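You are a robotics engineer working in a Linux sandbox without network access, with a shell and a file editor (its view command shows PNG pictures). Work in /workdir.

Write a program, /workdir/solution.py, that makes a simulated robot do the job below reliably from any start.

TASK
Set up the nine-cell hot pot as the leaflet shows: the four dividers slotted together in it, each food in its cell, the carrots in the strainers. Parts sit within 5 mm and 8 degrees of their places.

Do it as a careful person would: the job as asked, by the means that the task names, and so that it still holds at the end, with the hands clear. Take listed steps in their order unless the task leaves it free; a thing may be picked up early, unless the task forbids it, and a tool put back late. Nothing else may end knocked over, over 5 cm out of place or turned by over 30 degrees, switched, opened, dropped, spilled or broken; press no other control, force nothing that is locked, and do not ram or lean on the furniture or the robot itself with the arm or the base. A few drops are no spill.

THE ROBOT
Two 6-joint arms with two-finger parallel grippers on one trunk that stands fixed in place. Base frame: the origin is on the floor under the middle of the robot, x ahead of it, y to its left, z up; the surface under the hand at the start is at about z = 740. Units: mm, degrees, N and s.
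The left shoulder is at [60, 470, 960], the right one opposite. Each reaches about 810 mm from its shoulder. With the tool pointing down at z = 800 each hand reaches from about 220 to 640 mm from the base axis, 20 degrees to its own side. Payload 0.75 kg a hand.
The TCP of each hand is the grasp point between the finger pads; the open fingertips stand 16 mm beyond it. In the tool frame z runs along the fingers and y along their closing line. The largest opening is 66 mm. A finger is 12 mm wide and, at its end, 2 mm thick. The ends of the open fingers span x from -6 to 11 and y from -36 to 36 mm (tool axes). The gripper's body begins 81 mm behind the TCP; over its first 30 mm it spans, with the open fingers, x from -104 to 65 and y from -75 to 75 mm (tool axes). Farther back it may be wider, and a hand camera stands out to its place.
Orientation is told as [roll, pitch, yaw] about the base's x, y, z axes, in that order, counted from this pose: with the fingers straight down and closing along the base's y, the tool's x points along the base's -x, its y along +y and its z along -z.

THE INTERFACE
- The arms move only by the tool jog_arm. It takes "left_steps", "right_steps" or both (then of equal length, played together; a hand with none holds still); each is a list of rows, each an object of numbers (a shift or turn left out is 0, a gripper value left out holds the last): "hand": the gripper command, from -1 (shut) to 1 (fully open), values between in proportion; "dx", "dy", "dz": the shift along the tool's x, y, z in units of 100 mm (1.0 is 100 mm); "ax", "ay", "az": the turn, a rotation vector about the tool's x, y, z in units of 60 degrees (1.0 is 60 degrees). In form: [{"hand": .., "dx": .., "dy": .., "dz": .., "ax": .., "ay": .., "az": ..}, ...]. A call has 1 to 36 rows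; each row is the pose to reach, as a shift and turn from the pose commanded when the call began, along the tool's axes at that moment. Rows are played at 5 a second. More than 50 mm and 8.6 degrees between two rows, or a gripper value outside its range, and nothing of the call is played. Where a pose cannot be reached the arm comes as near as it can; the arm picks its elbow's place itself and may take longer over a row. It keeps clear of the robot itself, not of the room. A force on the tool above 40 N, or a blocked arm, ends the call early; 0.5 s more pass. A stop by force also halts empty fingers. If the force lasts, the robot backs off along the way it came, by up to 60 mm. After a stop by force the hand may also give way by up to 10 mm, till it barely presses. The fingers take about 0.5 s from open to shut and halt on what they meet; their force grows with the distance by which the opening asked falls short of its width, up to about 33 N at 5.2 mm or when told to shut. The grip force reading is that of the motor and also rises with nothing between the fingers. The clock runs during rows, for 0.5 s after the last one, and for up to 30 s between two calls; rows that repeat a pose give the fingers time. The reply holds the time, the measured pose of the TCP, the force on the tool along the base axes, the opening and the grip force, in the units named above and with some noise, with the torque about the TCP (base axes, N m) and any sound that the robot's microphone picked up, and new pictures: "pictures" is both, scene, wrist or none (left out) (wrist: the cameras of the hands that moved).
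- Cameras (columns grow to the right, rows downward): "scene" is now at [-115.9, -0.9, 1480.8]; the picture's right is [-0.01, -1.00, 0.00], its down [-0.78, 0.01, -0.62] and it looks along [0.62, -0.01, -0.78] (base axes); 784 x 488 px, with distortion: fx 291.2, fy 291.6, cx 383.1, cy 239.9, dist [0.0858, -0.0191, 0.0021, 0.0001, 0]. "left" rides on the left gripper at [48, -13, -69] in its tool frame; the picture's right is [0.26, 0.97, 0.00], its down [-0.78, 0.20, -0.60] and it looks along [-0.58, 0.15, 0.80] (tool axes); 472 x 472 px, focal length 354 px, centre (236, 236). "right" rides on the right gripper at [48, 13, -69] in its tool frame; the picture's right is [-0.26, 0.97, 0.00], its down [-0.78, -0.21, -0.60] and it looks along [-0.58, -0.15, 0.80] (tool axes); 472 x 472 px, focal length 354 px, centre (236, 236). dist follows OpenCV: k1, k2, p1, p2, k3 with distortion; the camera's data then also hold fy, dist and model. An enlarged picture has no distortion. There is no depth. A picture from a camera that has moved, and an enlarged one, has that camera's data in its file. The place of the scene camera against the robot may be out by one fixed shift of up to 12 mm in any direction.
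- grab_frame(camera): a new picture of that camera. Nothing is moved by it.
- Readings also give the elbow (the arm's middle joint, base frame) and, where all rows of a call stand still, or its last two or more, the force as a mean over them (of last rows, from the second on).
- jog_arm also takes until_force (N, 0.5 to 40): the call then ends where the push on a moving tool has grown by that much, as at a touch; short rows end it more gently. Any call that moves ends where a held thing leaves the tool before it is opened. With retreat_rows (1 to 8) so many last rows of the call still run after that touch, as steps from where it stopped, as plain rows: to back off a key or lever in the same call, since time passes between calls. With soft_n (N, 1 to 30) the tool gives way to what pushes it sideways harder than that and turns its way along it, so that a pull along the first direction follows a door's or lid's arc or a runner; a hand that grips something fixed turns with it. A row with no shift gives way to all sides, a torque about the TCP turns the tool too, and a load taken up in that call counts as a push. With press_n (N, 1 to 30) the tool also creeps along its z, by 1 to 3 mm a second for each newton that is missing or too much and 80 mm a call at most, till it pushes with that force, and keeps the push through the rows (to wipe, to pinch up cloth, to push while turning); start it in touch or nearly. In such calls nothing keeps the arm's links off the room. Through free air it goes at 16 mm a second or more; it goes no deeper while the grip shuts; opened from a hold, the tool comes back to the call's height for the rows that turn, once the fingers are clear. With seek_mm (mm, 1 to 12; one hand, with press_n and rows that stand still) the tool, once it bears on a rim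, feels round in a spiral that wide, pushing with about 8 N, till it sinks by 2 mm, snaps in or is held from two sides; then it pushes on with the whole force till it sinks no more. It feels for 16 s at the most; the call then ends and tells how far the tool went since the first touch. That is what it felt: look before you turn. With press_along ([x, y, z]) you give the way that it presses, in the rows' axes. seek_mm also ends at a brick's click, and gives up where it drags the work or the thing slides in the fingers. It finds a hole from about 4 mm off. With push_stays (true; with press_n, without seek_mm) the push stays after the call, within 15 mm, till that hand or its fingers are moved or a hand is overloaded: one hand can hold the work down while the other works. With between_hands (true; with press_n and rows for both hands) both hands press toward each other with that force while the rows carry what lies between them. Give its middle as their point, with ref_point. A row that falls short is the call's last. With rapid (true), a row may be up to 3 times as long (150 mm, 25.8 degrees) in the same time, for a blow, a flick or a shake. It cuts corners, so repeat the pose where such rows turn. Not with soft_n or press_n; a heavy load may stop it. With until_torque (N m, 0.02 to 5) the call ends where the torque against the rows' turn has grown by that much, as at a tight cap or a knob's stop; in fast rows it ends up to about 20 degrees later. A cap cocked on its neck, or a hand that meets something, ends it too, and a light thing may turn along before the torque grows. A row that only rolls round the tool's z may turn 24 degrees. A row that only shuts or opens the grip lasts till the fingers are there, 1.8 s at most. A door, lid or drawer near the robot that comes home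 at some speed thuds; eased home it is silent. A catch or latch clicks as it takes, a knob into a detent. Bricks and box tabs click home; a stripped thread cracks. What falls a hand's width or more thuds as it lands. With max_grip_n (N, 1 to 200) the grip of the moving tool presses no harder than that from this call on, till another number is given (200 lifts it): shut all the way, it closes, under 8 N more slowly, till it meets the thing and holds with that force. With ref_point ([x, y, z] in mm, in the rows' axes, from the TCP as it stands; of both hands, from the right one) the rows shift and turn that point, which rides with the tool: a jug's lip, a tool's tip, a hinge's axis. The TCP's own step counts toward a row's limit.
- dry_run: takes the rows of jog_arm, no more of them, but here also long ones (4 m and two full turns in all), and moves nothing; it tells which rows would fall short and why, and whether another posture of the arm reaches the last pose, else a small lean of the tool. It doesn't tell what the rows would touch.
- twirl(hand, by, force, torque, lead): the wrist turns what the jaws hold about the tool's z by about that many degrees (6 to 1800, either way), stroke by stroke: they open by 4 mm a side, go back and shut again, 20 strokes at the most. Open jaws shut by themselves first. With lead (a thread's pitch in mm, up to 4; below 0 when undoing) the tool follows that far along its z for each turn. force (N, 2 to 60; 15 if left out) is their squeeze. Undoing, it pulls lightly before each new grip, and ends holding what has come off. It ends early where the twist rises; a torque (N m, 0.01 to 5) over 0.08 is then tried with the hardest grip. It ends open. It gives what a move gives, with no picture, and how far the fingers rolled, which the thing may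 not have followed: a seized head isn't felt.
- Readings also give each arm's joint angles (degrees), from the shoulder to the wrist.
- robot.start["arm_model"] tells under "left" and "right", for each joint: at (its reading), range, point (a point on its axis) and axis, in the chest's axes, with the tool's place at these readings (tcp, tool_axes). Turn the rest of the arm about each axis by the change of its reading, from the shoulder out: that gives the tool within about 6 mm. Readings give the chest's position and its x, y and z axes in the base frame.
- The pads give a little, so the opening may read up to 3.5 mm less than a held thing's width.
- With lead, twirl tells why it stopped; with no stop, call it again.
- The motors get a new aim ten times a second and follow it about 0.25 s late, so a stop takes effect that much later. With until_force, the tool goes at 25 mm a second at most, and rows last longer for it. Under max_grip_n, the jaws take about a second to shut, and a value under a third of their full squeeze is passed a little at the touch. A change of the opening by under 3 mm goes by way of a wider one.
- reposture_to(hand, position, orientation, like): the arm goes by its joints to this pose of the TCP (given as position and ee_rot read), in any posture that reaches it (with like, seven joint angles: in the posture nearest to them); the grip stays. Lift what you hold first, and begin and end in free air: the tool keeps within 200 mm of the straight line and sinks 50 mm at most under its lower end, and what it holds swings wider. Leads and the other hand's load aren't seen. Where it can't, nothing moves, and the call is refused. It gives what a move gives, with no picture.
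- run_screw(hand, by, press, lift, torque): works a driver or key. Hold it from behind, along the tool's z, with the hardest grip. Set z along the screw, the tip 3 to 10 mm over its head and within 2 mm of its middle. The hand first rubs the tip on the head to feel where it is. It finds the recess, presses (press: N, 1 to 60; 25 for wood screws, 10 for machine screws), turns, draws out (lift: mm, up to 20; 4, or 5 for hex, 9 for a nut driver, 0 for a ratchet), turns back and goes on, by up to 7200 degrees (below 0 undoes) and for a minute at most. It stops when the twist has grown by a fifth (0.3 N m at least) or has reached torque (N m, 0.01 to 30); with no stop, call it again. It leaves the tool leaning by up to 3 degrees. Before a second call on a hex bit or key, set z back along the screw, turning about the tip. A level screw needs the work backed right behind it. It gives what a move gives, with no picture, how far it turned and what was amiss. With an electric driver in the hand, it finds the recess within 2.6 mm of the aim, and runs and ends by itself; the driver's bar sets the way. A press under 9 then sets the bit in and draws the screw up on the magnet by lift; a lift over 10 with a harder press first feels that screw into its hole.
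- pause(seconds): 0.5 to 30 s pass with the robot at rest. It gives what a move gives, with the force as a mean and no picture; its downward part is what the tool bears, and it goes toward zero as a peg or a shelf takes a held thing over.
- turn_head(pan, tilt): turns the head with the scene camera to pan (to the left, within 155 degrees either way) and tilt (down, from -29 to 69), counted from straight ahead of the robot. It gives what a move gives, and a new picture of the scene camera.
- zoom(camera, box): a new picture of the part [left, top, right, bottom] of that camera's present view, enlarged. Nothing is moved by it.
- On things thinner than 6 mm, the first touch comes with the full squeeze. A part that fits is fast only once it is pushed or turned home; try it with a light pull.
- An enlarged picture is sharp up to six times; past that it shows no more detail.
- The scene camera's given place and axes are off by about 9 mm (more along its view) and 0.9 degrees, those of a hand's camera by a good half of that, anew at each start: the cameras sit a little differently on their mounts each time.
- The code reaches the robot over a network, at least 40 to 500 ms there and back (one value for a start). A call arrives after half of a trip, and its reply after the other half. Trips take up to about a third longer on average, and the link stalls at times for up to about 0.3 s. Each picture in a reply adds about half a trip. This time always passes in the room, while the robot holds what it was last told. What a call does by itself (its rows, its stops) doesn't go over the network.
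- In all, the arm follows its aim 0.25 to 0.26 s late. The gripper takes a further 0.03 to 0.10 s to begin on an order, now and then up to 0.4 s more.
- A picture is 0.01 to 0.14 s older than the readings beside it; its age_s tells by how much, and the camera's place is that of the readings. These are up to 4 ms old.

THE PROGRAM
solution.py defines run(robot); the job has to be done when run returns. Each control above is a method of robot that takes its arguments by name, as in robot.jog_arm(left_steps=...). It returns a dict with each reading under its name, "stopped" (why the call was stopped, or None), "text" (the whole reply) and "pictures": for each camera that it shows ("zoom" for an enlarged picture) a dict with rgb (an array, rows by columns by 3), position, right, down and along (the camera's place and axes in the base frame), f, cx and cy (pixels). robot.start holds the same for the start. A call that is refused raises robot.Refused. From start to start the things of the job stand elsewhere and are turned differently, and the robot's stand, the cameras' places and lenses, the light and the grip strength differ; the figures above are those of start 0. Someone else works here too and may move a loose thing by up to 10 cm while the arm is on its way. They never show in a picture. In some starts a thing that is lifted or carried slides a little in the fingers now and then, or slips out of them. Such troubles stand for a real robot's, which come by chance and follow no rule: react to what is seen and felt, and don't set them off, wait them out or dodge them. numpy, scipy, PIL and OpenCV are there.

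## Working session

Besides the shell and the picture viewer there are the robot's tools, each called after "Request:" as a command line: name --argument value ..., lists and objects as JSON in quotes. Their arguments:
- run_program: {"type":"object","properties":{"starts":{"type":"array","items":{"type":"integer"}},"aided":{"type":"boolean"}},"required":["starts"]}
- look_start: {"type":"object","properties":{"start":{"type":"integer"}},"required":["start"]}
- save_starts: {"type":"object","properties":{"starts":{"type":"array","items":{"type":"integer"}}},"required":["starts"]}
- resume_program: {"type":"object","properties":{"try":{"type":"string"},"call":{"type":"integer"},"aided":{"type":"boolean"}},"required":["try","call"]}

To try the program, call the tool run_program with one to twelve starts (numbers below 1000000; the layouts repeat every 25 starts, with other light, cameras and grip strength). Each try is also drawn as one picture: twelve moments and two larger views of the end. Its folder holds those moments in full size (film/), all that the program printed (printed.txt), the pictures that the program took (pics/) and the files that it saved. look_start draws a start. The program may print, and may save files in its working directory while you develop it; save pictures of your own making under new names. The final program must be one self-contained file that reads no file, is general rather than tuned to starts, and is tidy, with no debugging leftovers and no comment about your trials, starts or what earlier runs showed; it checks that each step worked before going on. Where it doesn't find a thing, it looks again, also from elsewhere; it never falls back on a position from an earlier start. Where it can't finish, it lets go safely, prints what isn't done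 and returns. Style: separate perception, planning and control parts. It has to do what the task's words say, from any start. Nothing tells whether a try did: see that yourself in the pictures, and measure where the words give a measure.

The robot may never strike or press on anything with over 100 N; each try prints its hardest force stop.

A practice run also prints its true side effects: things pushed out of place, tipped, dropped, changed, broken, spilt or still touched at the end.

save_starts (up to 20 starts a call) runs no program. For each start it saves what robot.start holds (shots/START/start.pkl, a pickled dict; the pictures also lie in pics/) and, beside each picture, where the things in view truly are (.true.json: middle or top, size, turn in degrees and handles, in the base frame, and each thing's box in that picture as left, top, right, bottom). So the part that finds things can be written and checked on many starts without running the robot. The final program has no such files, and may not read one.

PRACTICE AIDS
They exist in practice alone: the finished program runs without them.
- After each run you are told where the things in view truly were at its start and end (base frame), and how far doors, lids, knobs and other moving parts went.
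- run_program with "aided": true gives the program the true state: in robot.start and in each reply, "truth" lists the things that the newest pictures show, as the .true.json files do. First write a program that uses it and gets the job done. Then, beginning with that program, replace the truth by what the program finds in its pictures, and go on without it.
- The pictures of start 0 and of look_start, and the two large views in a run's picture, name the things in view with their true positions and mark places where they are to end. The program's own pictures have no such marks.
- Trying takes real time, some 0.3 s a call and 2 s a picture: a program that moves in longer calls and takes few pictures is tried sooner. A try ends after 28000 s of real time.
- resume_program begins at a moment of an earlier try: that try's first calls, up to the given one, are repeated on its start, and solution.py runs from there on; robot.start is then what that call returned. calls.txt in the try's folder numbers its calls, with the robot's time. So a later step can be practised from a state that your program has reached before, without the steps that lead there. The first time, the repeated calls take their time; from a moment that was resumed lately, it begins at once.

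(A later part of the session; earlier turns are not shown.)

Request:
run_program --starts '[0,1,2,3,4,5,6,7]' --aided true

```text
start 0: the program ran to its end; ended at 52 s after 60 calls; force stops 0; side effects: none; picture: runs/032_start0/film.png
truly, at the start (base frame, mm): square pot middle [532.0, 32.0, 772.0], turned -91.0 degrees; slotted divider middle [577.0, 346.0, 777.0], turned -13.0 degrees; slotted divider middle [560.0, 278.0, 777.0], turned -13.0 degrees; slotted divider middle [569.0, 312.0, 777.0], turned -13.0 degrees; slotted divider middle [552.0, 244.0, 777.0], turned -13.0 degrees; strainer middle [691.0, -206.0, 790.0], turned -84.0 degrees; strainer middle [687.0, -310.0, 790.0], turned -66.0 degrees; corn round middle [428.0, -176.0, 756.0], turned -101.0 degrees; corn round middle [492.0, -322.0, 756.0], turned -91.0 degrees; tofu cube middle [499.0, -180.0, 761.0], turned -95.0 degrees; tofu cube middle [567.0, -254.0, 761.0], turned -87.0 degrees; shiitake mushroom middle [425.0, -247.0, 756.0], turned -99.0 degrees; shiitake mushroom middle [563.0, -325.0, 756.0], turned -85.0 degrees; carrot round middle [421.0, -318.0, 756.0], turned -97.0 degrees; carrot round middle [570.0, -183.0, 756.0], turned -89.0 degrees; soup base block middle [496.0, -251.0, 757.0], turned -93.0 degrees
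truly, at the end (base frame, mm): square pot middle [532.0, 32.0, 772.0], turned -91.0 degrees; slotted divider middle [577.0, 346.0, 777.0], turned -13.0 degrees; slotted divider middle [560.0, 278.0, 777.0], turned -13.0 degrees; slotted divider middle [569.0, 312.0, 777.0], turned -13.0 degrees; slotted divider middle [552.0, 244.0, 777.0], turned -13.0 degrees; strainer middle [691.0, -206.0, 790.0], turned -84.0 degrees; strainer middle [687.0, -310.0, 790.0], turned -66.0 degrees; corn round middle [428.0, -176.0, 756.0], turned -101.0 degrees; corn round middle [492.0, -322.0, 756.0], turned -91.0 degrees; tofu cube middle [499.0, -180.0, 761.0], turned -95.0 degrees; tofu cube middle [567.0, -254.0, 761.0], turned -87.0 degrees; shiitake mushroom middle [425.0, -247.0, 756.0], turned -99.0 degrees; shiitake mushroom middle [563.0, -325.0, 756.0], turned -85.0 degrees; carrot round middle [421.0, -318.0, 756.0], turned -97.0 degrees; carrot round middle [570.0, -183.0, 756.0], turned -89.0 degrees; soup base block middle [496.0, -251.0, 757.0], turned -93.0 degrees
gain, as max() iterable argument is empty.
Looking again, as max() iterable argument is empty.
Looking again, as max() iterable argument is empty.
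Looking again, as max() iterable argument is empty.
Looking again, as max() iterable argument is empty.
Looking again, as max() iterable argument is empty.
Looking again, as max() iterable argument is empty.
Looking again, as max() iterable argument is empty.
Looking again, as max() iterable argument is empty.
Looking again, as max() iterable argument is empty.
Looking again, as max() iterable argument is empty.
Looking again, as max() iterable argument is empty.
Looking again, as max() iterable argument is empty.
Looking again, as max() iterable argument is empty.
Looking again, as max() iterable argument is empty.
Looking again, as max() iterable argument is empty.
Looking again, as max() iterable argument is empty.
Looking again, as max() iterable argument is empty.
Looking again, as max() iterable argument is empty.
Looking again, as max() iterable argument is empty.
Looking again, as max() iterable argument is empty.
Looking again, as max() iterable argument is empty.
Looking again, as max() iterable argument is empty.
Traceback (most recent call last):
  File "solution.py", line 2724, in run
    try: _run(robot)
         ~~~~^^^^^^^
  File "solution.py", line 2704, in run
    _plain(Dropper(robot))
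    ~~~~~~^^^^^^^^^^^^^^^^
  File "solution.py", line 2653, in run
    job.give_up()
    ~~~~~~~~~~~^^
  File "solution.py", line 2635, in give_up
    self.hands.withdraw()
    ~~~~~~~~~~~~~~~~~~~^^
  File "solution.py", line 2467, in withdraw
    self.park(arm)
    ~~~~~~~~~^^^^^
  File "solution.py", line 2228, in park
    self.travel(arm, arm.rest)
    ~~~~~~~~~~~^^^^^^^^^^^^^^^
  File "solution.py", line 2221, in travel
    arm.go(route(self.world, arm, goal, opening or 0), 20 if arm.held else 28, opening)
           ~~~~~^^^^^^^^^^^^^^^^^^^^^^^^^^^^^^^^^^^^^
  File "solution.py", line 1560, in route
    level = low + rise_needed(np.concatenate(swept), world.standing(), clearance) + clearance
                  ~~~~~~~~~~~^^^^^^^^^^^^^^^^^^^^^^^^^^^^^^^^^^^^^^^^^^^^^^^^^^^^
  File "solution.py", line 1542, in rise_needed
    points = points[points[:, 2] + rise < max(frame[2, 3] + prism.top + 5 for frame, prisms in blocks for prism in prisms)]
                                          ~~~^^^^^^^^^^^^^^^^^^^^^^^^^^^^^^^^^^^^^^^^^^^^^^^^^^^^^^^^^^^^^^^^^^^^^^^^^^^^^
ValueError: max() iterable argument is empty

start 1: the program ran to its end; ended at 47 s after 60 calls; force stops 0; side effects: none; picture: runs/032_start1/film.png
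truly, at the start (base frame, mm): square pot middle [573.0, 27.0, 772.0], turned -85.0 degrees; slotted divider middle [518.0, 352.0, 777.0], turned 28.0 degrees; slotted divider middle [551.0, 290.0, 777.0], turned 28.0 degrees; slotted divider middle [535.0, 321.0, 777.0], turned 28.0 degrees; slotted divider middle [568.0, 260.0, 777.0], turned 28.0 degrees; strainer middle [671.0, -199.0, 790.0], turned -94.0 degrees; strainer middle [674.0, -336.0, 790.0], turned -63.0 degrees; corn round middle [421.0, -187.0, 756.0], turned -101.0 degrees; corn round middle [486.0, -332.0, 756.0], turned -91.0 degrees; tofu cube middle [492.0, -190.0, 761.0], turned -95.0 degrees; tofu cube middle [560.0, -264.0, 761.0], turned -87.0 degrees; shiitake mushroom middle [418.0, -258.0, 756.0], turned -99.0 degrees; shiitake mushroom middle [557.0, -335.0, 756.0], turned -85.0 degrees; carrot round middle [415.0, -329.0, 756.0], turned -97.0 degrees; carrot round middle [563.0, -194.0, 756.0], turned -89.0 degrees; soup base block middle [489.0, -261.0, 757.0], turned -93.0 degrees
truly, at the end (base frame, mm): square pot middle [573.0, 27.0, 772.0], turned -85.0 degrees; slotted divider middle [518.0, 352.0, 777.0], turned 28.0 degrees; slotted divider middle [551.0, 290.0, 777.0], turned 28.0 degrees; slotted divider middle [535.0, 321.0, 777.0], turned 28.0 degrees; slotted divider middle [568.0, 260.0, 777.0], turned 28.0 degrees; strainer middle [671.0, -199.0, 790.0], turned -94.0 degrees; strainer middle [674.0, -336.0, 790.0], turned -63.0 degrees; corn round middle [421.0, -187.0, 756.0], turned -101.0 degrees; corn round middle [486.0, -332.0, 756.0], turned -91.0 degrees; tofu cube middle [492.0, -190.0, 761.0], turned -95.0 degrees; tofu cube middle [560.0, -264.0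, 761.0], turned -87.0 degrees; shiitake mushroom middle [418.0, -258.0, 756.0], turned -99.0 degrees; shiitake mushroom middle [557.0, -335.0, 756.0], turned -85.0 degrees; carrot round middle [415.0, -329.0, 756.0], turned -97.0 degrees; carrot round middle [563.0, -194.0, 756.0], turned -89.0 degrees; soup base block middle [489.0, -261.0, 757.0], turned -93.0 degrees
gain, as max() iterable argument is empty.
Looking again, as max() iterable argument is empty.
Looking again, as max() iterable argument is empty.
Looking again, as max() iterable argument is empty.
Looking again, as max() iterable argument is empty.
Looking again, as max() iterable argument is empty.
Looking again, as max() iterable argument is empty.
Looking again, as max() iterable argument is empty.
Looking again, as max() iterable argument is empty.
Looking again, as max() iterable argument is empty.
Looking again, as max() iterable argument is empty.
Looking again, as max() iterable argument is empty.
Looking again, as max() iterable argument is empty.
Looking again, as max() iterable argument is empty.
Looking again, as max() iterable argument is empty.
Looking again, as max() iterable argument is empty.
Looking again, as max() iterable argument is empty.
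Looking again, as max() iterable argument is empty.
Looking again, as max() iterable argument is empty.
Looking again, as max() iterable argument is empty.
Looking again, as max() iterable argument is empty.
Looking again, as max() iterable argument is empty.
Looking again, as max() iterable argument is empty.
Traceback (most recent call last):
  File "solution.py", line 2724, in run
    try: _run(robot)
         ~~~~^^^^^^^
  File "solution.py", line 2704, in run
    _plain(Dropper(robot))
    ~~~~~~^^^^^^^^^^^^^^^^
  File "solution.py", line 2653, in run
    job.give_up()
    ~~~~~~~~~~~^^
  File "solution.py", line 2635, in give_up
    self.hands.withdraw()
    ~~~~~~~~~~~~~~~~~~~^^
  File "solution.py", line 2467, in withdraw
    self.park(arm)
    ~~~~~~~~~^^^^^
  File "solution.py", line 2228, in park
    self.travel(arm, arm.rest)
    ~~~~~~~~~~~^^^^^^^^^^^^^^^
  File "solution.py", line 2221, in travel
    arm.go(route(self.world, arm, goal, opening or 0), 20 if arm.held else 28, opening)
           ~~~~~^^^^^^^^^^^^^^^^^^^^^^^^^^^^^^^^^^^^^
  File "solution.py", line 1560, in route
    level = low + rise_needed(np.concatenate(swept), world.standing(), clearance) + clearance
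                  ~~~~~~~~~~~^^^^^^^^^^^^^^^^^^^^^^^^^^^^^^^^^^^^^^^^^^^^^^^^^^^^
  File "solution.py", line 1542, in rise_needed
    points = points[points[:, 2] + rise < max(frame[2, 3] + prism.top + 5 for frame, prisms in blocks for prism in prisms)]
                                          ~~~^^^^^^^^^^^^^^^^^^^^^^^^^^^^^^^^^^^^^^^^^^^^^^^^^^^^^^^^^^^^^^^^^^^^^^^^^^^^^
ValueError: max() iterable argument is empty

start 2: the program ran to its end; ended at 53 s after 60 calls; force stops 0; side effects: none; picture: runs/032_start2/film.png
truly, at the start (base frame, mm): square pot middle [534.0, 21.0, 772.0], turned -90.0 degrees; slotted divider middle [517.0, 349.0, 777.0], turned -26.0 degrees; slotted divider middle [487.0, 285.0, 777.0], turned -26.0 degrees; slotted divider middle [502.0, 317.0, 777.0], turned -26.0 degrees; slotted divider middle [472.0, 254.0, 777.0], turned -26.0 degrees; strainer middle [701.0, -202.0, 790.0], turned -103.0 degrees; strainer middle [703.0, -319.0, 790.0], turned -96.0 degrees; corn round middle [460.0, -179.0, 756.0], turned -98.0 degrees; corn round middle [530.0, -321.0, 756.0], turned -88.0 degrees; tofu cube middle [531.0, -179.0, 761.0], turned -92.0 degrees; tofu cube middle [602.0, -250.0, 761.0], turned -84.0 degrees; shiitake mushroom middle [460.0, -250.0, 756.0], turned -96.0 degrees; shiitake mushroom middle [601.0, -321.0, 756.0], turned -82.0 degrees; carrot round middle [459.0, -321.0, 756.0], turned -94.0 degrees; carrot round middle [602.0, -179.0, 756.0], turned -86.0 degrees; soup base block middle [531.0, -250.0, 757.0], turned -90.0 degrees
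truly, at the end (base frame, mm): square pot middle [534.0, 21.0, 772.0], turned -90.0 degrees; slotted divider middle [517.0, 349.0, 777.0], turned -26.0 degrees; slotted divider middle [487.0, 285.0, 777.0], turned -26.0 degrees; slotted divider middle [502.0, 317.0, 777.0], turned -26.0 degrees; slotted divider middle [472.0, 254.0, 777.0], turned -26.0 degrees; strainer middle [701.0, -202.0, 790.0], turned -103.0 degrees; strainer middle [703.0, -319.0, 790.0], turned -96.0 degrees; corn round middle [460.0, -179.0, 756.0], turned -98.0 degrees; corn round middle [530.0, -321.0, 756.0], turned -88.0 degrees; tofu cube middle [531.0, -179.0, 761.0], turned -92.0 degrees; tofu cube middle [602.0, -250.0, 761.0], turned -84.0 degrees; shiitake mushroom middle [460.0, -250.0, 756.0], turned -96.0 degrees; shiitake mushroom middle [601.0, -321.0, 756.0], turned -82.0 degrees; carrot round middle [459.0, -321.0, 756.0], turned -94.0 degrees; carrot round middle [602.0, -179.0, 756.0], turned -86.0 degrees; soup base block middle [531.0, -250.0, 757.0], turned -90.0 degrees
gain, as max() iterable argument is empty.
Looking again, as max() iterable argument is empty.
Looking again, as max() iterable argument is empty.
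Looking again, as max() iterable argument is empty.
Looking again, as max() iterable argument is empty.
Looking again, as max() iterable argument is empty.
Looking again, as max() iterable argument is empty.
Looking again, as max() iterable argument is empty.
Looking again, as max() iterable argument is empty.
Looking again, as max() iterable argument is empty.
Looking again, as max() iterable argument is empty.
Looking again, as max() iterable argument is empty.
Looking again, as max() iterable argument is empty.
Looking again, as max() iterable argument is empty.
Looking again, as max() iterable argument is empty.
Looking again, as max() iterable argument is empty.
Looking again, as max() iterable argument is empty.
Looking again, as max() iterable argument is empty.
Looking again, as max() iterable argument is empty.
Looking again, as max() iterable argument is empty.
Looking again, as max() iterable argument is empty.
Looking again, as max() iterable argument is empty.
Looking again, as max() iterable argument is empty.
Traceback (most recent call last):
  File "solution.py", line 2724, in run
    try: _run(robot)
         ~~~~^^^^^^^
  File "solution.py", line 2704, in run
    _plain(Dropper(robot))
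    ~~~~~~^^^^^^^^^^^^^^^^
  File "solution.py", line 2653, in run
    job.give_up()
    ~~~~~~~~~~~^^
  File "solution.py", line 2635, in give_up
    self.hands.withdraw()
    ~~~~~~~~~~~~~~~~~~~^^
  File "solution.py", line 2467, in withdraw
    self.park(arm)
    ~~~~~~~~~^^^^^
  File "solution.py", line 2228, in park
    self.travel(arm, arm.rest)
    ~~~~~~~~~~~^^^^^^^^^^^^^^^
  File "solution.py", line 2221, in travel
    arm.go(route(self.world, arm, goal, opening or 0), 20 if arm.held else 28, opening)
           ~~~~~^^^^^^^^^^^^^^^^^^^^^^^^^^^^^^^^^^^^^
  File "solution.py", line 1560, in route
    level = low + rise_needed(np.concatenate(swept), world.standing(), clearance) + clearance
                  ~~~~~~~~~~~^^^^^^^^^^^^^^^^^^^^^^^^^^^^^^^^^^^^^^^^^^^^^^^^^^^^
  File "solution.py", line 1542, in rise_needed
    points = points[points[:, 2] + rise < max(frame[2, 3] + prism.top + 5 for frame, prisms in blocks for prism in prisms)]
                                          ~~~^^^^^^^^^^^^^^^^^^^^^^^^^^^^^^^^^^^^^^^^^^^^^^^^^^^^^^^^^^^^^^^^^^^^^^^^^^^^^
ValueError: max() iterable argument is empty

start 3: the program ran to its end; ended at 60 s after 60 calls; force stops 0; side effects: none; picture: runs/032_start3/film.png
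truly, at the start (base frame, mm): square pot middle [529.0, 23.0, 772.0], turned -85.0 degrees; slotted divider middle [560.0, 338.0, 777.0], turned -1.0 degrees; slotted divider middle [559.0, 268.0, 777.0], turned -1.0 degrees; slotted divider middle [559.0, 303.0, 777.0], turned -1.0 degrees; slotted divider middle [558.0, 233.0, 777.0], turned -1.0 degrees; strainer middle [731.0, -190.0, 790.0], turned -104.0 degrees; strainer middle [658.0, -331.0, 790.0], turned -99.0 degrees; corn round middle [413.0, -204.0, 756.0], turned -95.0 degrees; corn round middle [492.0, -342.0, 756.0], turned -85.0 degrees; tofu cube middle [484.0, -200.0, 761.0], turned -89.0 degrees; tofu cube middle [559.0, -267.0, 761.0], turned -81.0 degrees; shiitake mushroom middle [417.0, -275.0, 756.0], turned -93.0 degrees; shiitake mushroom middle [563.0, -338.0, 756.0], turned -79.0 degrees; carrot round middle [422.0, -346.0, 756.0], turned -91.0 degrees; carrot round middle [555.0, -196.0, 756.0], turned -83.0 degrees; soup base block middle [488.0, -271.0, 757.0], turned -87.0 degrees
truly, at the end (base frame, mm): square pot middle [529.0, 23.0, 772.0], turned -85.0 degrees; slotted divider middle [560.0, 338.0, 777.0], turned -1.0 degrees; slotted divider middle [559.0, 268.0, 777.0], turned -1.0 degrees; slotted divider middle [559.0, 303.0, 777.0], turned -1.0 degrees; slotted divider middle [558.0, 233.0, 777.0], turned -1.0 degrees; strainer middle [731.0, -190.0, 790.0], turned -104.0 degrees; strainer middle [658.0, -331.0, 790.0], turned -99.0 degrees; corn round middle [413.0, -204.0, 756.0], turned -95.0 degrees; corn round middle [492.0, -342.0, 756.0], turned -85.0 degrees; tofu cube middle [484.0, -200.0, 761.0], turned -89.0 degrees; tofu cube middle [559.0, -267.0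, 761.0], turned -81.0 degrees; shiitake mushroom middle [417.0, -275.0, 756.0], turned -93.0 degrees; shiitake mushroom middle [563.0, -338.0, 756.0], turned -79.0 degrees; carrot round middle [422.0, -346.0, 756.0], turned -91.0 degrees; carrot round middle [555.0, -196.0, 756.0], turned -83.0 degrees; soup base block middle [488.0, -271.0, 757.0], turned -87.0 degrees
gain, as max() iterable argument is empty.
Looking again, as max() iterable argument is empty.
Looking again, as max() iterable argument is empty.
Looking again, as max() iterable argument is empty.
Looking again, as max() iterable argument is empty.
Looking again, as max() iterable argument is empty.
Looking again, as max() iterable argument is empty.
Looking again, as max() iterable argument is empty.
Looking again, as max() iterable argument is empty.
Looking again, as max() iterable argument is empty.
Looking again, as max() iterable argument is empty.
Looking again, as max() iterable argument is empty.
Looking again, as max() iterable argument is empty.
Looking again, as max() iterable argument is empty.
Looking again, as max() iterable argument is empty.
Looking again, as max() iterable argument is empty.
Looking again, as max() iterable argument is empty.
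Looking again, as max() iterable argument is empty.
Looking again, as max() iterable argument is empty.
Looking again, as max() iterable argument is empty.
Looking again, as max() iterable argument is empty.
Looking again, as max() iterable argument is empty.
Looking again, as max() iterable argument is empty.
Traceback (most recent call last):
  File "solution.py", line 2724, in run
    try: _run(robot)
         ~~~~^^^^^^^
  File "solution.py", line 2704, in run
    _plain(Dropper(robot))
    ~~~~~~^^^^^^^^^^^^^^^^
  File "solution.py", line 2653, in run
    job.give_up()
    ~~~~~~~~~~~^^
  File "solution.py", line 2635, in give_up
    self.hands.withdraw()
    ~~~~~~~~~~~~~~~~~~~^^
  File "solution.py", line 2467, in withdraw
    self.park(arm)
    ~~~~~~~~~^^^^^
  File "solution.py", line 2228, in park
    self.travel(arm, arm.rest)
    ~~~~~~~~~~~^^^^^^^^^^^^^^^
  File "solution.py", line 2221, in travel
    arm.go(route(self.world, arm, goal, opening or 0), 20 if arm.held else 28, opening)
           ~~~~~^^^^^^^^^^^^^^^^^^^^^^^^^^^^^^^^^^^^^
  File "solution.py", line 1560, in route
    level = low + rise_needed(np.concatenate(swept), world.standing(), clearance) + clearance
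                  ~~~~~~~~~~~^^^^^^^^^^^^^^^^^^^^^^^^^^^^^^^^^^^^^^^^^^^^^^^^^^^^
  File "solution.py", line 1542, in rise_needed
    points = points[points[:, 2] + rise < max(frame[2, 3] + prism.top + 5 for frame, prisms in blocks for prism in prisms)]
                                          ~~~^^^^^^^^^^^^^^^^^^^^^^^^^^^^^^^^^^^^^^^^^^^^^^^^^^^^^^^^^^^^^^^^^^^^^^^^^^^^^
ValueError: max() iterable argument is empty

start 4: the program ran to its end; ended at 57 s after 60 calls; force stops 0; side effects: none; picture: runs/032_start4/film.png
truly, at the start (base frame, mm): square pot middle [539.0, 28.0, 772.0], turned -90.0 degrees; slotted divider middle [591.0, 344.0, 777.0], turned -6.0 degrees; slotted divider middle [584.0, 274.0, 777.0], turned -6.0 degrees; slotted divider middle [588.0, 309.0, 777.0], turned -6.0 degrees; slotted divider middle [581.0, 239.0, 777.0], turned -6.0 degrees; strainer middle [699.0, -195.0, 790.0], turned -87.0 degrees; strainer middle [693.0, -320.0, 790.0], turned -87.0 degrees; corn round middle [422.0, -188.0, 756.0], turned -100.0 degrees; corn round middle [487.0, -332.0, 756.0], turned -90.0 degrees; tofu cube middle [493.0, -191.0, 761.0], turned -94.0 degrees; tofu cube middle [561.0, -264.0, 761.0], turned -86.0 degrees; shiitake mushroom middle [419.0, -259.0, 756.0], turned -98.0 degrees; shiitake mushroom middle [558.0, -335.0, 756.0], turned -84.0 degrees; carrot round middle [416.0, -329.0, 756.0], turned -96.0 degrees; carrot round middle [564.0, -193.0, 756.0], turned -88.0 degrees; soup base block middle [490.0, -261.0, 757.0], turned -92.0 degrees
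truly, at the end (base frame, mm): square pot middle [539.0, 28.0, 772.0], turned -90.0 degrees; slotted divider middle [591.0, 344.0, 777.0], turned -6.0 degrees; slotted divider middle [584.0, 274.0, 777.0], turned -6.0 degrees; slotted divider middle [588.0, 309.0, 777.0], turned -6.0 degrees; slotted divider middle [581.0, 239.0, 777.0], turned -6.0 degrees; strainer middle [699.0, -195.0, 790.0], turned -87.0 degrees; strainer middle [693.0, -320.0, 790.0], turned -87.0 degrees; corn round middle [422.0, -188.0, 756.0], turned -100.0 degrees; corn round middle [487.0, -332.0, 756.0], turned -90.0 degrees; tofu cube middle [493.0, -191.0, 761.0], turned -94.0 degrees; tofu cube middle [561.0, -264.0, 761.0], turned -86.0 degrees; shiitake mushroom middle [419.0, -259.0, 756.0], turned -98.0 degrees; shiitake mushroom middle [558.0, -335.0, 756.0], turned -84.0 degrees; carrot round middle [416.0, -329.0, 756.0], turned -96.0 degrees; carrot round middle [564.0, -193.0, 756.0], turned -88.0 degrees; soup base block middle [490.0, -261.0, 757.0], turned -92.0 degrees
gain, as max() iterable argument is empty.
Looking again, as max() iterable argument is empty.
Looking again, as max() iterable argument is empty.
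Looking again, as max() iterable argument is empty.
Looking again, as max() iterable argument is empty.
Looking again, as max() iterable argument is empty.
Looking again, as max() iterable argument is empty.
Looking again, as max() iterable argument is empty.
Looking again, as max() iterable argument is empty.
Looking again, as max() iterable argument is empty.
Looking again, as max() iterable argument is empty.
Looking again, as max() iterable argument is empty.
Looking again, as max() iterable argument is empty.
Looking again, as max() iterable argument is empty.
Looking again, as max() iterable argument is empty.
Looking again, as max() iterable argument is empty.
Looking again, as max() iterable argument is empty.
Looking again, as max() iterable argument is empty.
Looking again, as max() iterable argument is empty.
Looking again, as max() iterable argument is empty.
Looking again, as max() iterable argument is empty.
Looking again, as max() iterable argument is empty.
Looking again, as max() iterable argument is empty.
Traceback (most recent call last):
  File "solution.py", line 2724, in run
    try: _run(robot)
         ~~~~^^^^^^^
  File "solution.py", line 2704, in run
    _plain(Dropper(robot))
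    ~~~~~~^^^^^^^^^^^^^^^^
  File "solution.py", line 2653, in run
    job.give_up()
    ~~~~~~~~~~~^^
  File "solution.py", line 2635, in give_up
    self.hands.withdraw()
    ~~~~~~~~~~~~~~~~~~~^^
  File "solution.py", line 2467, in withdraw
    self.park(arm)
    ~~~~~~~~~^^^^^
  File "solution.py", line 2228, in park
    self.travel(arm, arm.rest)
    ~~~~~~~~~~~^^^^^^^^^^^^^^^
  File "solution.py", line 2221, in travel
    arm.go(route(self.world, arm, goal, opening or 0), 20 if arm.held else 28, opening)
           ~~~~~^^^^^^^^^^^^^^^^^^^^^^^^^^^^^^^^^^^^^
  File "solution.py", line 1560, in route
    level = low + rise_needed(np.concatenate(swept), world.standing(), clearance) + clearance
                  ~~~~~~~~~~~^^^^^^^^^^^^^^^^^^^^^^^^^^^^^^^^^^^^^^^^^^^^^^^^^^^^
  File "solution.py", line 1542, in rise_needed
    points = points[points[:, 2] + rise < max(frame[2, 3] + prism.top + 5 for frame, prisms in blocks for prism in prisms)]
                                          ~~~^^^^^^^^^^^^^^^^^^^^^^^^^^^^^^^^^^^^^^^^^^^^^^^^^^^^^^^^^^^^^^^^^^^^^^^^^^^^^
ValueError: max() iterable argument is empty

start 5: the program ran to its end; ended at 46 s after 60 calls; force stops 0; side effects: none; picture: runs/032_start5/film.png
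truly, at the start (base frame, mm): square pot middle [514.0, 22.0, 772.0], turned -93.0 degrees; slotted divider middle [550.0, 346.0, 777.0], turned -13.0 degrees; slotted divider middle [534.0, 277.0, 777.0], turned -13.0 degrees; slotted divider middle [542.0, 312.0, 777.0], turned -13.0 degrees; slotted divider middle [527.0, 243.0, 777.0], turned -13.0 degrees; strainer middle [713.0, -197.0, 790.0], turned -84.0 degrees; strainer middle [727.0, -312.0, 790.0], turned -61.0 degrees; corn round middle [431.0, -185.0, 756.0], turned -97.0 degrees; corn round middle [505.0, -326.0, 756.0], turned -87.0 degrees; tofu cube middle [502.0, -184.0, 761.0], turned -91.0 degrees; tofu cube middle [574.0, -253.0, 761.0], turned -83.0 degrees; shiitake mushroom middle [432.0, -256.0, 756.0], turned -95.0 degrees; shiitake mushroom middle [576.0, -324.0, 756.0], turned -81.0 degrees; carrot round middle [434.0, -327.0, 756.0], turned -93.0 degrees; carrot round middle [573.0, -182.0, 756.0], turned -85.0 degrees; soup base block middle [503.0, -255.0, 757.0], turned -89.0 degrees
truly, at the end (base frame, mm): square pot middle [514.0, 22.0, 772.0], turned -93.0 degrees; slotted divider middle [550.0, 346.0, 777.0], turned -13.0 degrees; slotted divider middle [534.0, 277.0, 777.0], turned -13.0 degrees; slotted divider middle [542.0, 312.0, 777.0], turned -13.0 degrees; slotted divider middle [527.0, 243.0, 777.0], turned -13.0 degrees; strainer middle [713.0, -197.0, 790.0], turned -84.0 degrees; strainer middle [727.0, -312.0, 790.0], turned -61.0 degrees; corn round middle [431.0, -185.0, 756.0], turned -97.0 degrees; corn round middle [505.0, -326.0, 756.0], turned -87.0 degrees; tofu cube middle [502.0, -184.0, 761.0], turned -91.0 degrees; tofu cube middle [574.0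, -253.0, 761.0], turned -83.0 degrees; shiitake mushroom middle [432.0, -256.0, 756.0], turned -95.0 degrees; shiitake mushroom middle [576.0, -324.0, 756.0], turned -81.0 degrees; carrot round middle [434.0, -327.0, 756.0], turned -93.0 degrees; carrot round middle [573.0, -182.0, 756.0], turned -85.0 degrees; soup base block middle [503.0, -255.0, 757.0], turned -89.0 degrees
gain, as max() iterable argument is empty.
Looking again, as max() iterable argument is empty.
Looking again, as max() iterable argument is empty.
Looking again, as max() iterable argument is empty.
Looking again, as max() iterable argument is empty.
Looking again, as max() iterable argument is empty.
Looking again, as max() iterable argument is empty.
Looking again, as max() iterable argument is empty.
Looking again, as max() iterable argument is empty.
Looking again, as max() iterable argument is empty.
Looking again, as max() iterable argument is empty.
Looking again, as max() iterable argument is empty.
Looking again, as max() iterable argument is empty.
Looking again, as max() iterable argument is empty.
Looking again, as max() iterable argument is empty.
Looking again, as max() iterable argument is empty.
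Looking again, as max() iterable argument is empty.
Looking again, as max() iterable argument is empty.
Looking again, as max() iterable argument is empty.
Looking again, as max() iterable argument is empty.
Looking again, as max() iterable argument is empty.
Looking again, as max() iterable argument is empty.
Looking again, as max() iterable argument is empty.
Traceback (most recent call last):
  File "solution.py", line 2724, in run
    try: _run(robot)
         ~~~~^^^^^^^
  File "solution.py", line 2704, in run
    _plain(Dropper(robot))
    ~~~~~~^^^^^^^^^^^^^^^^
  File "solution.py", line 2653, in run
    job.give_up()
    ~~~~~~~~~~~^^
  File "solution.py", line 2635, in give_up
    self.hands.withdraw()
    ~~~~~~~~~~~~~~~~~~~^^
  File "solution.py", line 2467, in withdraw
    self.park(arm)
    ~~~~~~~~~^^^^^
  File "solution.py", line 2228, in park
    self.travel(arm, arm.rest)
    ~~~~~~~~~~~^^^^^^^^^^^^^^^
  File "solution.py", line 2221, in travel
    arm.go(route(self.world, arm, goal, opening or 0), 20 if arm.held else 28, opening)
           ~~~~~^^^^^^^^^^^^^^^^^^^^^^^^^^^^^^^^^^^^^
  File "solution.py", line 1560, in route
    level = low + rise_needed(np.concatenate(swept), world.standing(), clearance) + clearance
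                  ~~~~~~~~~~~^^^^^^^^^^^^^^^^^^^^^^^^^^^^^^^^^^^^^^^^^^^^^^^^^^^^
  File "solution.py", line 1542, in rise_needed
    points = points[points[:, 2] + rise < max(frame[2, 3] + prism.top + 5 for frame, prisms in blocks for prism in prisms)]
                                          ~~~^^^^^^^^^^^^^^^^^^^^^^^^^^^^^^^^^^^^^^^^^^^^^^^^^^^^^^^^^^^^^^^^^^^^^^^^^^^^^
ValueError: max() iterable argument is empty

start 6: the program ran to its end; ended at 60 s after 60 calls; force stops 0; side effects: none; picture: runs/032_start6/film.png
truly, at the start (base frame, mm): square pot middle [540.0, 21.0, 772.0], turned -89.0 degrees; slotted divider middle [409.0, 335.0, 777.0], turned 25.0 degrees; slotted divider middle [439.0, 271.0, 777.0], turned 25.0 degrees; slotted divider middle [424.0, 303.0, 777.0], turned 25.0 degrees; slotted divider middle [454.0, 240.0, 777.0], turned 25.0 degrees; strainer middle [712.0, -203.0, 790.0], turned -64.0 degrees; strainer middle [734.0, -302.0, 790.0], turned -89.0 degrees; corn round middle [452.0, -202.0, 756.0], turned -99.0 degrees; corn round middle [520.0, -345.0, 756.0], turned -89.0 degrees; tofu cube middle [523.0, -203.0, 761.0], turned -93.0 degrees; tofu cube middle [593.0, -276.0, 761.0], turned -85.0 degrees; shiitake mushroom middle [451.0, -273.0, 756.0], turned -97.0 degrees; shiitake mushroom middle [591.0, -347.0, 756.0], turned -83.0 degrees; carrot round middle [449.0, -344.0, 756.0], turned -95.0 degrees; carrot round middle [594.0, -205.0, 756.0], turned -87.0 degrees; soup base block middle [522.0, -274.0, 757.0], turned -91.0 degrees
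truly, at the end (base frame, mm): square pot middle [540.0, 21.0, 772.0], turned -89.0 degrees; slotted divider middle [409.0, 335.0, 777.0], turned 25.0 degrees; slotted divider middle [439.0, 271.0, 777.0], turned 25.0 degrees; slotted divider middle [424.0, 303.0, 777.0], turned 25.0 degrees; slotted divider middle [454.0, 240.0, 777.0], turned 25.0 degrees; strainer middle [712.0, -203.0, 790.0], turned -64.0 degrees; strainer middle [734.0, -302.0, 790.0], turned -89.0 degrees; corn round middle [452.0, -202.0, 756.0], turned -99.0 degrees; corn round middle [520.0, -345.0, 756.0], turned -89.0 degrees; tofu cube middle [523.0, -203.0, 761.0], turned -93.0 degrees; tofu cube middle [593.0, -276.0, 761.0], turned -85.0 degrees; shiitake mushroom middle [451.0, -273.0, 756.0], turned -97.0 degrees; shiitake mushroom middle [591.0, -347.0, 756.0], turned -83.0 degrees; carrot round middle [449.0, -344.0, 756.0], turned -95.0 degrees; carrot round middle [594.0, -205.0, 756.0], turned -87.0 degrees; soup base block middle [522.0, -274.0, 757.0], turned -91.0 degrees
gain, as max() iterable argument is empty.
Looking again, as max() iterable argument is empty.
Looking again, as max() iterable argument is empty.
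Looking again, as max() iterable argument is empty.
Looking again, as max() iterable argument is empty.
Looking again, as max() iterable argument is empty.
Looking again, as max() iterable argument is empty.
Looking again, as max() iterable argument is empty.
Looking again, as max() iterable argument is empty.
Looking again, as max() iterable argument is empty.
Looking again, as max() iterable argument is empty.
Looking again, as max() iterable argument is empty.
Looking again, as max() iterable argument is empty.
Looking again, as max() iterable argument is empty.
Looking again, as max() iterable argument is empty.
Looking again, as max() iterable argument is empty.
Looking again, as max() iterable argument is empty.
Looking again, as max() iterable argument is empty.
Looking again, as max() iterable argument is empty.
Looking again, as max() iterable argument is empty.
Looking again, as max() iterable argument is empty.
Looking again, as max() iterable argument is empty.
Looking again, as max() iterable argument is empty.
Traceback (most recent call last):
  File "solution.py", line 2724, in run
    try: _run(robot)
         ~~~~^^^^^^^
  File "solution.py", line 2704, in run
    _plain(Dropper(robot))
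    ~~~~~~^^^^^^^^^^^^^^^^
  File "solution.py", line 2653, in run
    job.give_up()
    ~~~~~~~~~~~^^
  File "solution.py", line 2635, in give_up
    self.hands.withdraw()
    ~~~~~~~~~~~~~~~~~~~^^
  File "solution.py", line 2467, in withdraw
    self.park(arm)
    ~~~~~~~~~^^^^^
  File "solution.py", line 2228, in park
    self.travel(arm, arm.rest)
    ~~~~~~~~~~~^^^^^^^^^^^^^^^
  File "solution.py", line 2221, in travel
    arm.go(route(self.world, arm, goal, opening or 0), 20 if arm.held else 28, opening)
           ~~~~~^^^^^^^^^^^^^^^^^^^^^^^^^^^^^^^^^^^^^
  File "solution.py", line 1560, in route
    level = low + rise_needed(np.concatenate(swept), world.standing(), clearance) + clearance
                  ~~~~~~~~~~~^^^^^^^^^^^^^^^^^^^^^^^^^^^^^^^^^^^^^^^^^^^^^^^^^^^^
  File "solution.py", line 1542, in rise_needed
    points = points[points[:, 2] + rise < max(frame[2, 3] + prism.top + 5 for frame, prisms in blocks for prism in prisms)]
                                          ~~~^^^^^^^^^^^^^^^^^^^^^^^^^^^^^^^^^^^^^^^^^^^^^^^^^^^^^^^^^^^^^^^^^^^^^^^^^^^^^
ValueError: max() iterable argument is empty

start 7: the program ran to its end; ended at 50 s after 60 calls; force stops 0; side effects: none; picture: runs/032_start7/film.png
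truly, at the start (base frame, mm): square pot middle [539.0, 27.0, 772.0], turned -89.0 degrees; slotted divider middle [541.0, 326.0, 777.0], turned -14.0 degrees; slotted divider middle [524.0, 258.0, 777.0], turned -14.0 degrees; slotted divider middle [532.0, 292.0, 777.0], turned -14.0 degrees; slotted divider middle [515.0, 224.0, 777.0], turned -14.0 degrees; strainer middle [693.0, -208.0, 790.0], turned -72.0 degrees; strainer middle [669.0, -343.0, 790.0], turned -93.0 degrees; corn round middle [421.0, -187.0, 756.0], turned -100.0 degrees; corn round middle [487.0, -332.0, 756.0], turned -90.0 degrees; tofu cube middle [492.0, -190.0, 761.0], turned -94.0 degrees; tofu cube middle [560.0, -263.0, 761.0], turned -86.0 degrees; shiitake mushroom middle [418.0, -258.0, 756.0], turned -98.0 degrees; shiitake mushroom middle [558.0, -334.0, 756.0], turned -84.0 degrees; carrot round middle [416.0, -329.0, 756.0], turned -96.0 degrees; carrot round middle [563.0, -192.0, 756.0], turned -88.0 degrees; soup base block middle [489.0, -261.0, 757.0], turned -92.0 degrees
truly, at the end (base frame, mm): square pot middle [539.0, 27.0, 772.0], turned -89.0 degrees; slotted divider middle [541.0, 326.0, 777.0], turned -14.0 degrees; slotted divider middle [524.0, 258.0, 777.0], turned -14.0 degrees; slotted divider middle [532.0, 292.0, 777.0], turned -14.0 degrees; slotted divider middle [515.0, 224.0, 777.0], turned -14.0 degrees; strainer middle [693.0, -208.0, 790.0], turned -72.0 degrees; strainer middle [669.0, -343.0, 790.0], turned -93.0 degrees; corn round middle [421.0, -187.0, 756.0], turned -100.0 degrees; corn round middle [487.0, -332.0, 756.0], turned -90.0 degrees; tofu cube middle [492.0, -190.0, 761.0], turned -94.0 degrees; tofu cube middle [560.0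, -263.0, 761.0], turned -86.0 degrees; shiitake mushroom middle [418.0, -258.0, 756.0], turned -98.0 degrees; shiitake mushroom middle [558.0, -334.0, 756.0], turned -84.0 degrees; carrot round middle [416.0, -329.0, 756.0], turned -96.0 degrees; carrot round middle [563.0, -192.0, 756.0], turned -88.0 degrees; soup base block middle [489.0, -261.0, 757.0], turned -92.0 degrees
gain, as max() iterable argument is empty.
Looking again, as max() iterable argument is empty.
Looking again, as max() iterable argument is empty.
Looking again, as max() iterable argument is empty.
Looking again, as max() iterable argument is empty.
Looking again, as max() iterable argument is empty.
Looking again, as max() iterable argument is empty.
Looking again, as max() iterable argument is empty.
Looking again, as max() iterable argument is empty.
Looking again, as max() iterable argument is empty.
Looking again, as max() iterable argument is empty.
Looking again, as max() iterable argument is empty.
Looking again, as max() iterable argument is empty.
Looking again, as max() iterable argument is empty.
Looking again, as max() iterable argument is empty.
Looking again, as max() iterable argument is empty.
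Looking again, as max() iterable argument is empty.
Looking again, as max() iterable argument is empty.
Looking again, as max() iterable argument is empty.
Looking again, as max() iterable argument is empty.
Looking again, as max() iterable argument is empty.
Looking again, as max() iterable argument is empty.
Looking again, as max() iterable argument is empty.
Traceback (most recent call last):
  File "solution.py", line 2724, in run
    try: _run(robot)
         ~~~~^^^^^^^
  File "solution.py", line 2704, in run
    _plain(Dropper(robot))
    ~~~~~~^^^^^^^^^^^^^^^^
  File "solution.py", line 2653, in run
    job.give_up()
    ~~~~~~~~~~~^^
  File "solution.py", line 2635, in give_up
    self.hands.withdraw()
    ~~~~~~~~~~~~~~~~~~~^^
  File "solution.py", line 2467, in withdraw
    self.park(arm)
    ~~~~~~~~~^^^^^
  File "solution.py", line 2228, in park
    self.travel(arm, arm.rest)
    ~~~~~~~~~~~^^^^^^^^^^^^^^^
  File "solution.py", line 2221, in travel
    arm.go(route(self.world, arm, goal, opening or 0), 20 if arm.held else 28, opening)
           ~~~~~^^^^^^^^^^^^^^^^^^^^^^^^^^^^^^^^^^^^^
  File "solution.py", line 1560, in route
    level = low + rise_needed(np.concatenate(swept), world.standing(), clearance) + clearance
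                  ~~~~~~~~~~~^^^^^^^^^^^^^^^^^^^^^^^^^^^^^^^^^^^^^^^^^^^^^^^^^^^^
  File "solution.py", line 1542, in rise_needed
    points = points[points[:, 2] + rise < max(frame[2, 3] + prism.top + 5 for frame, prisms in blocks for prism in prisms)]
                                          ~~~^^^^^^^^^^^^^^^^^^^^^^^^^^^^^^^^^^^^^^^^^^^^^^^^^^^^^^^^^^^^^^^^^^^^^^^^^^^^^
ValueError: max() iterable argument is empty
```

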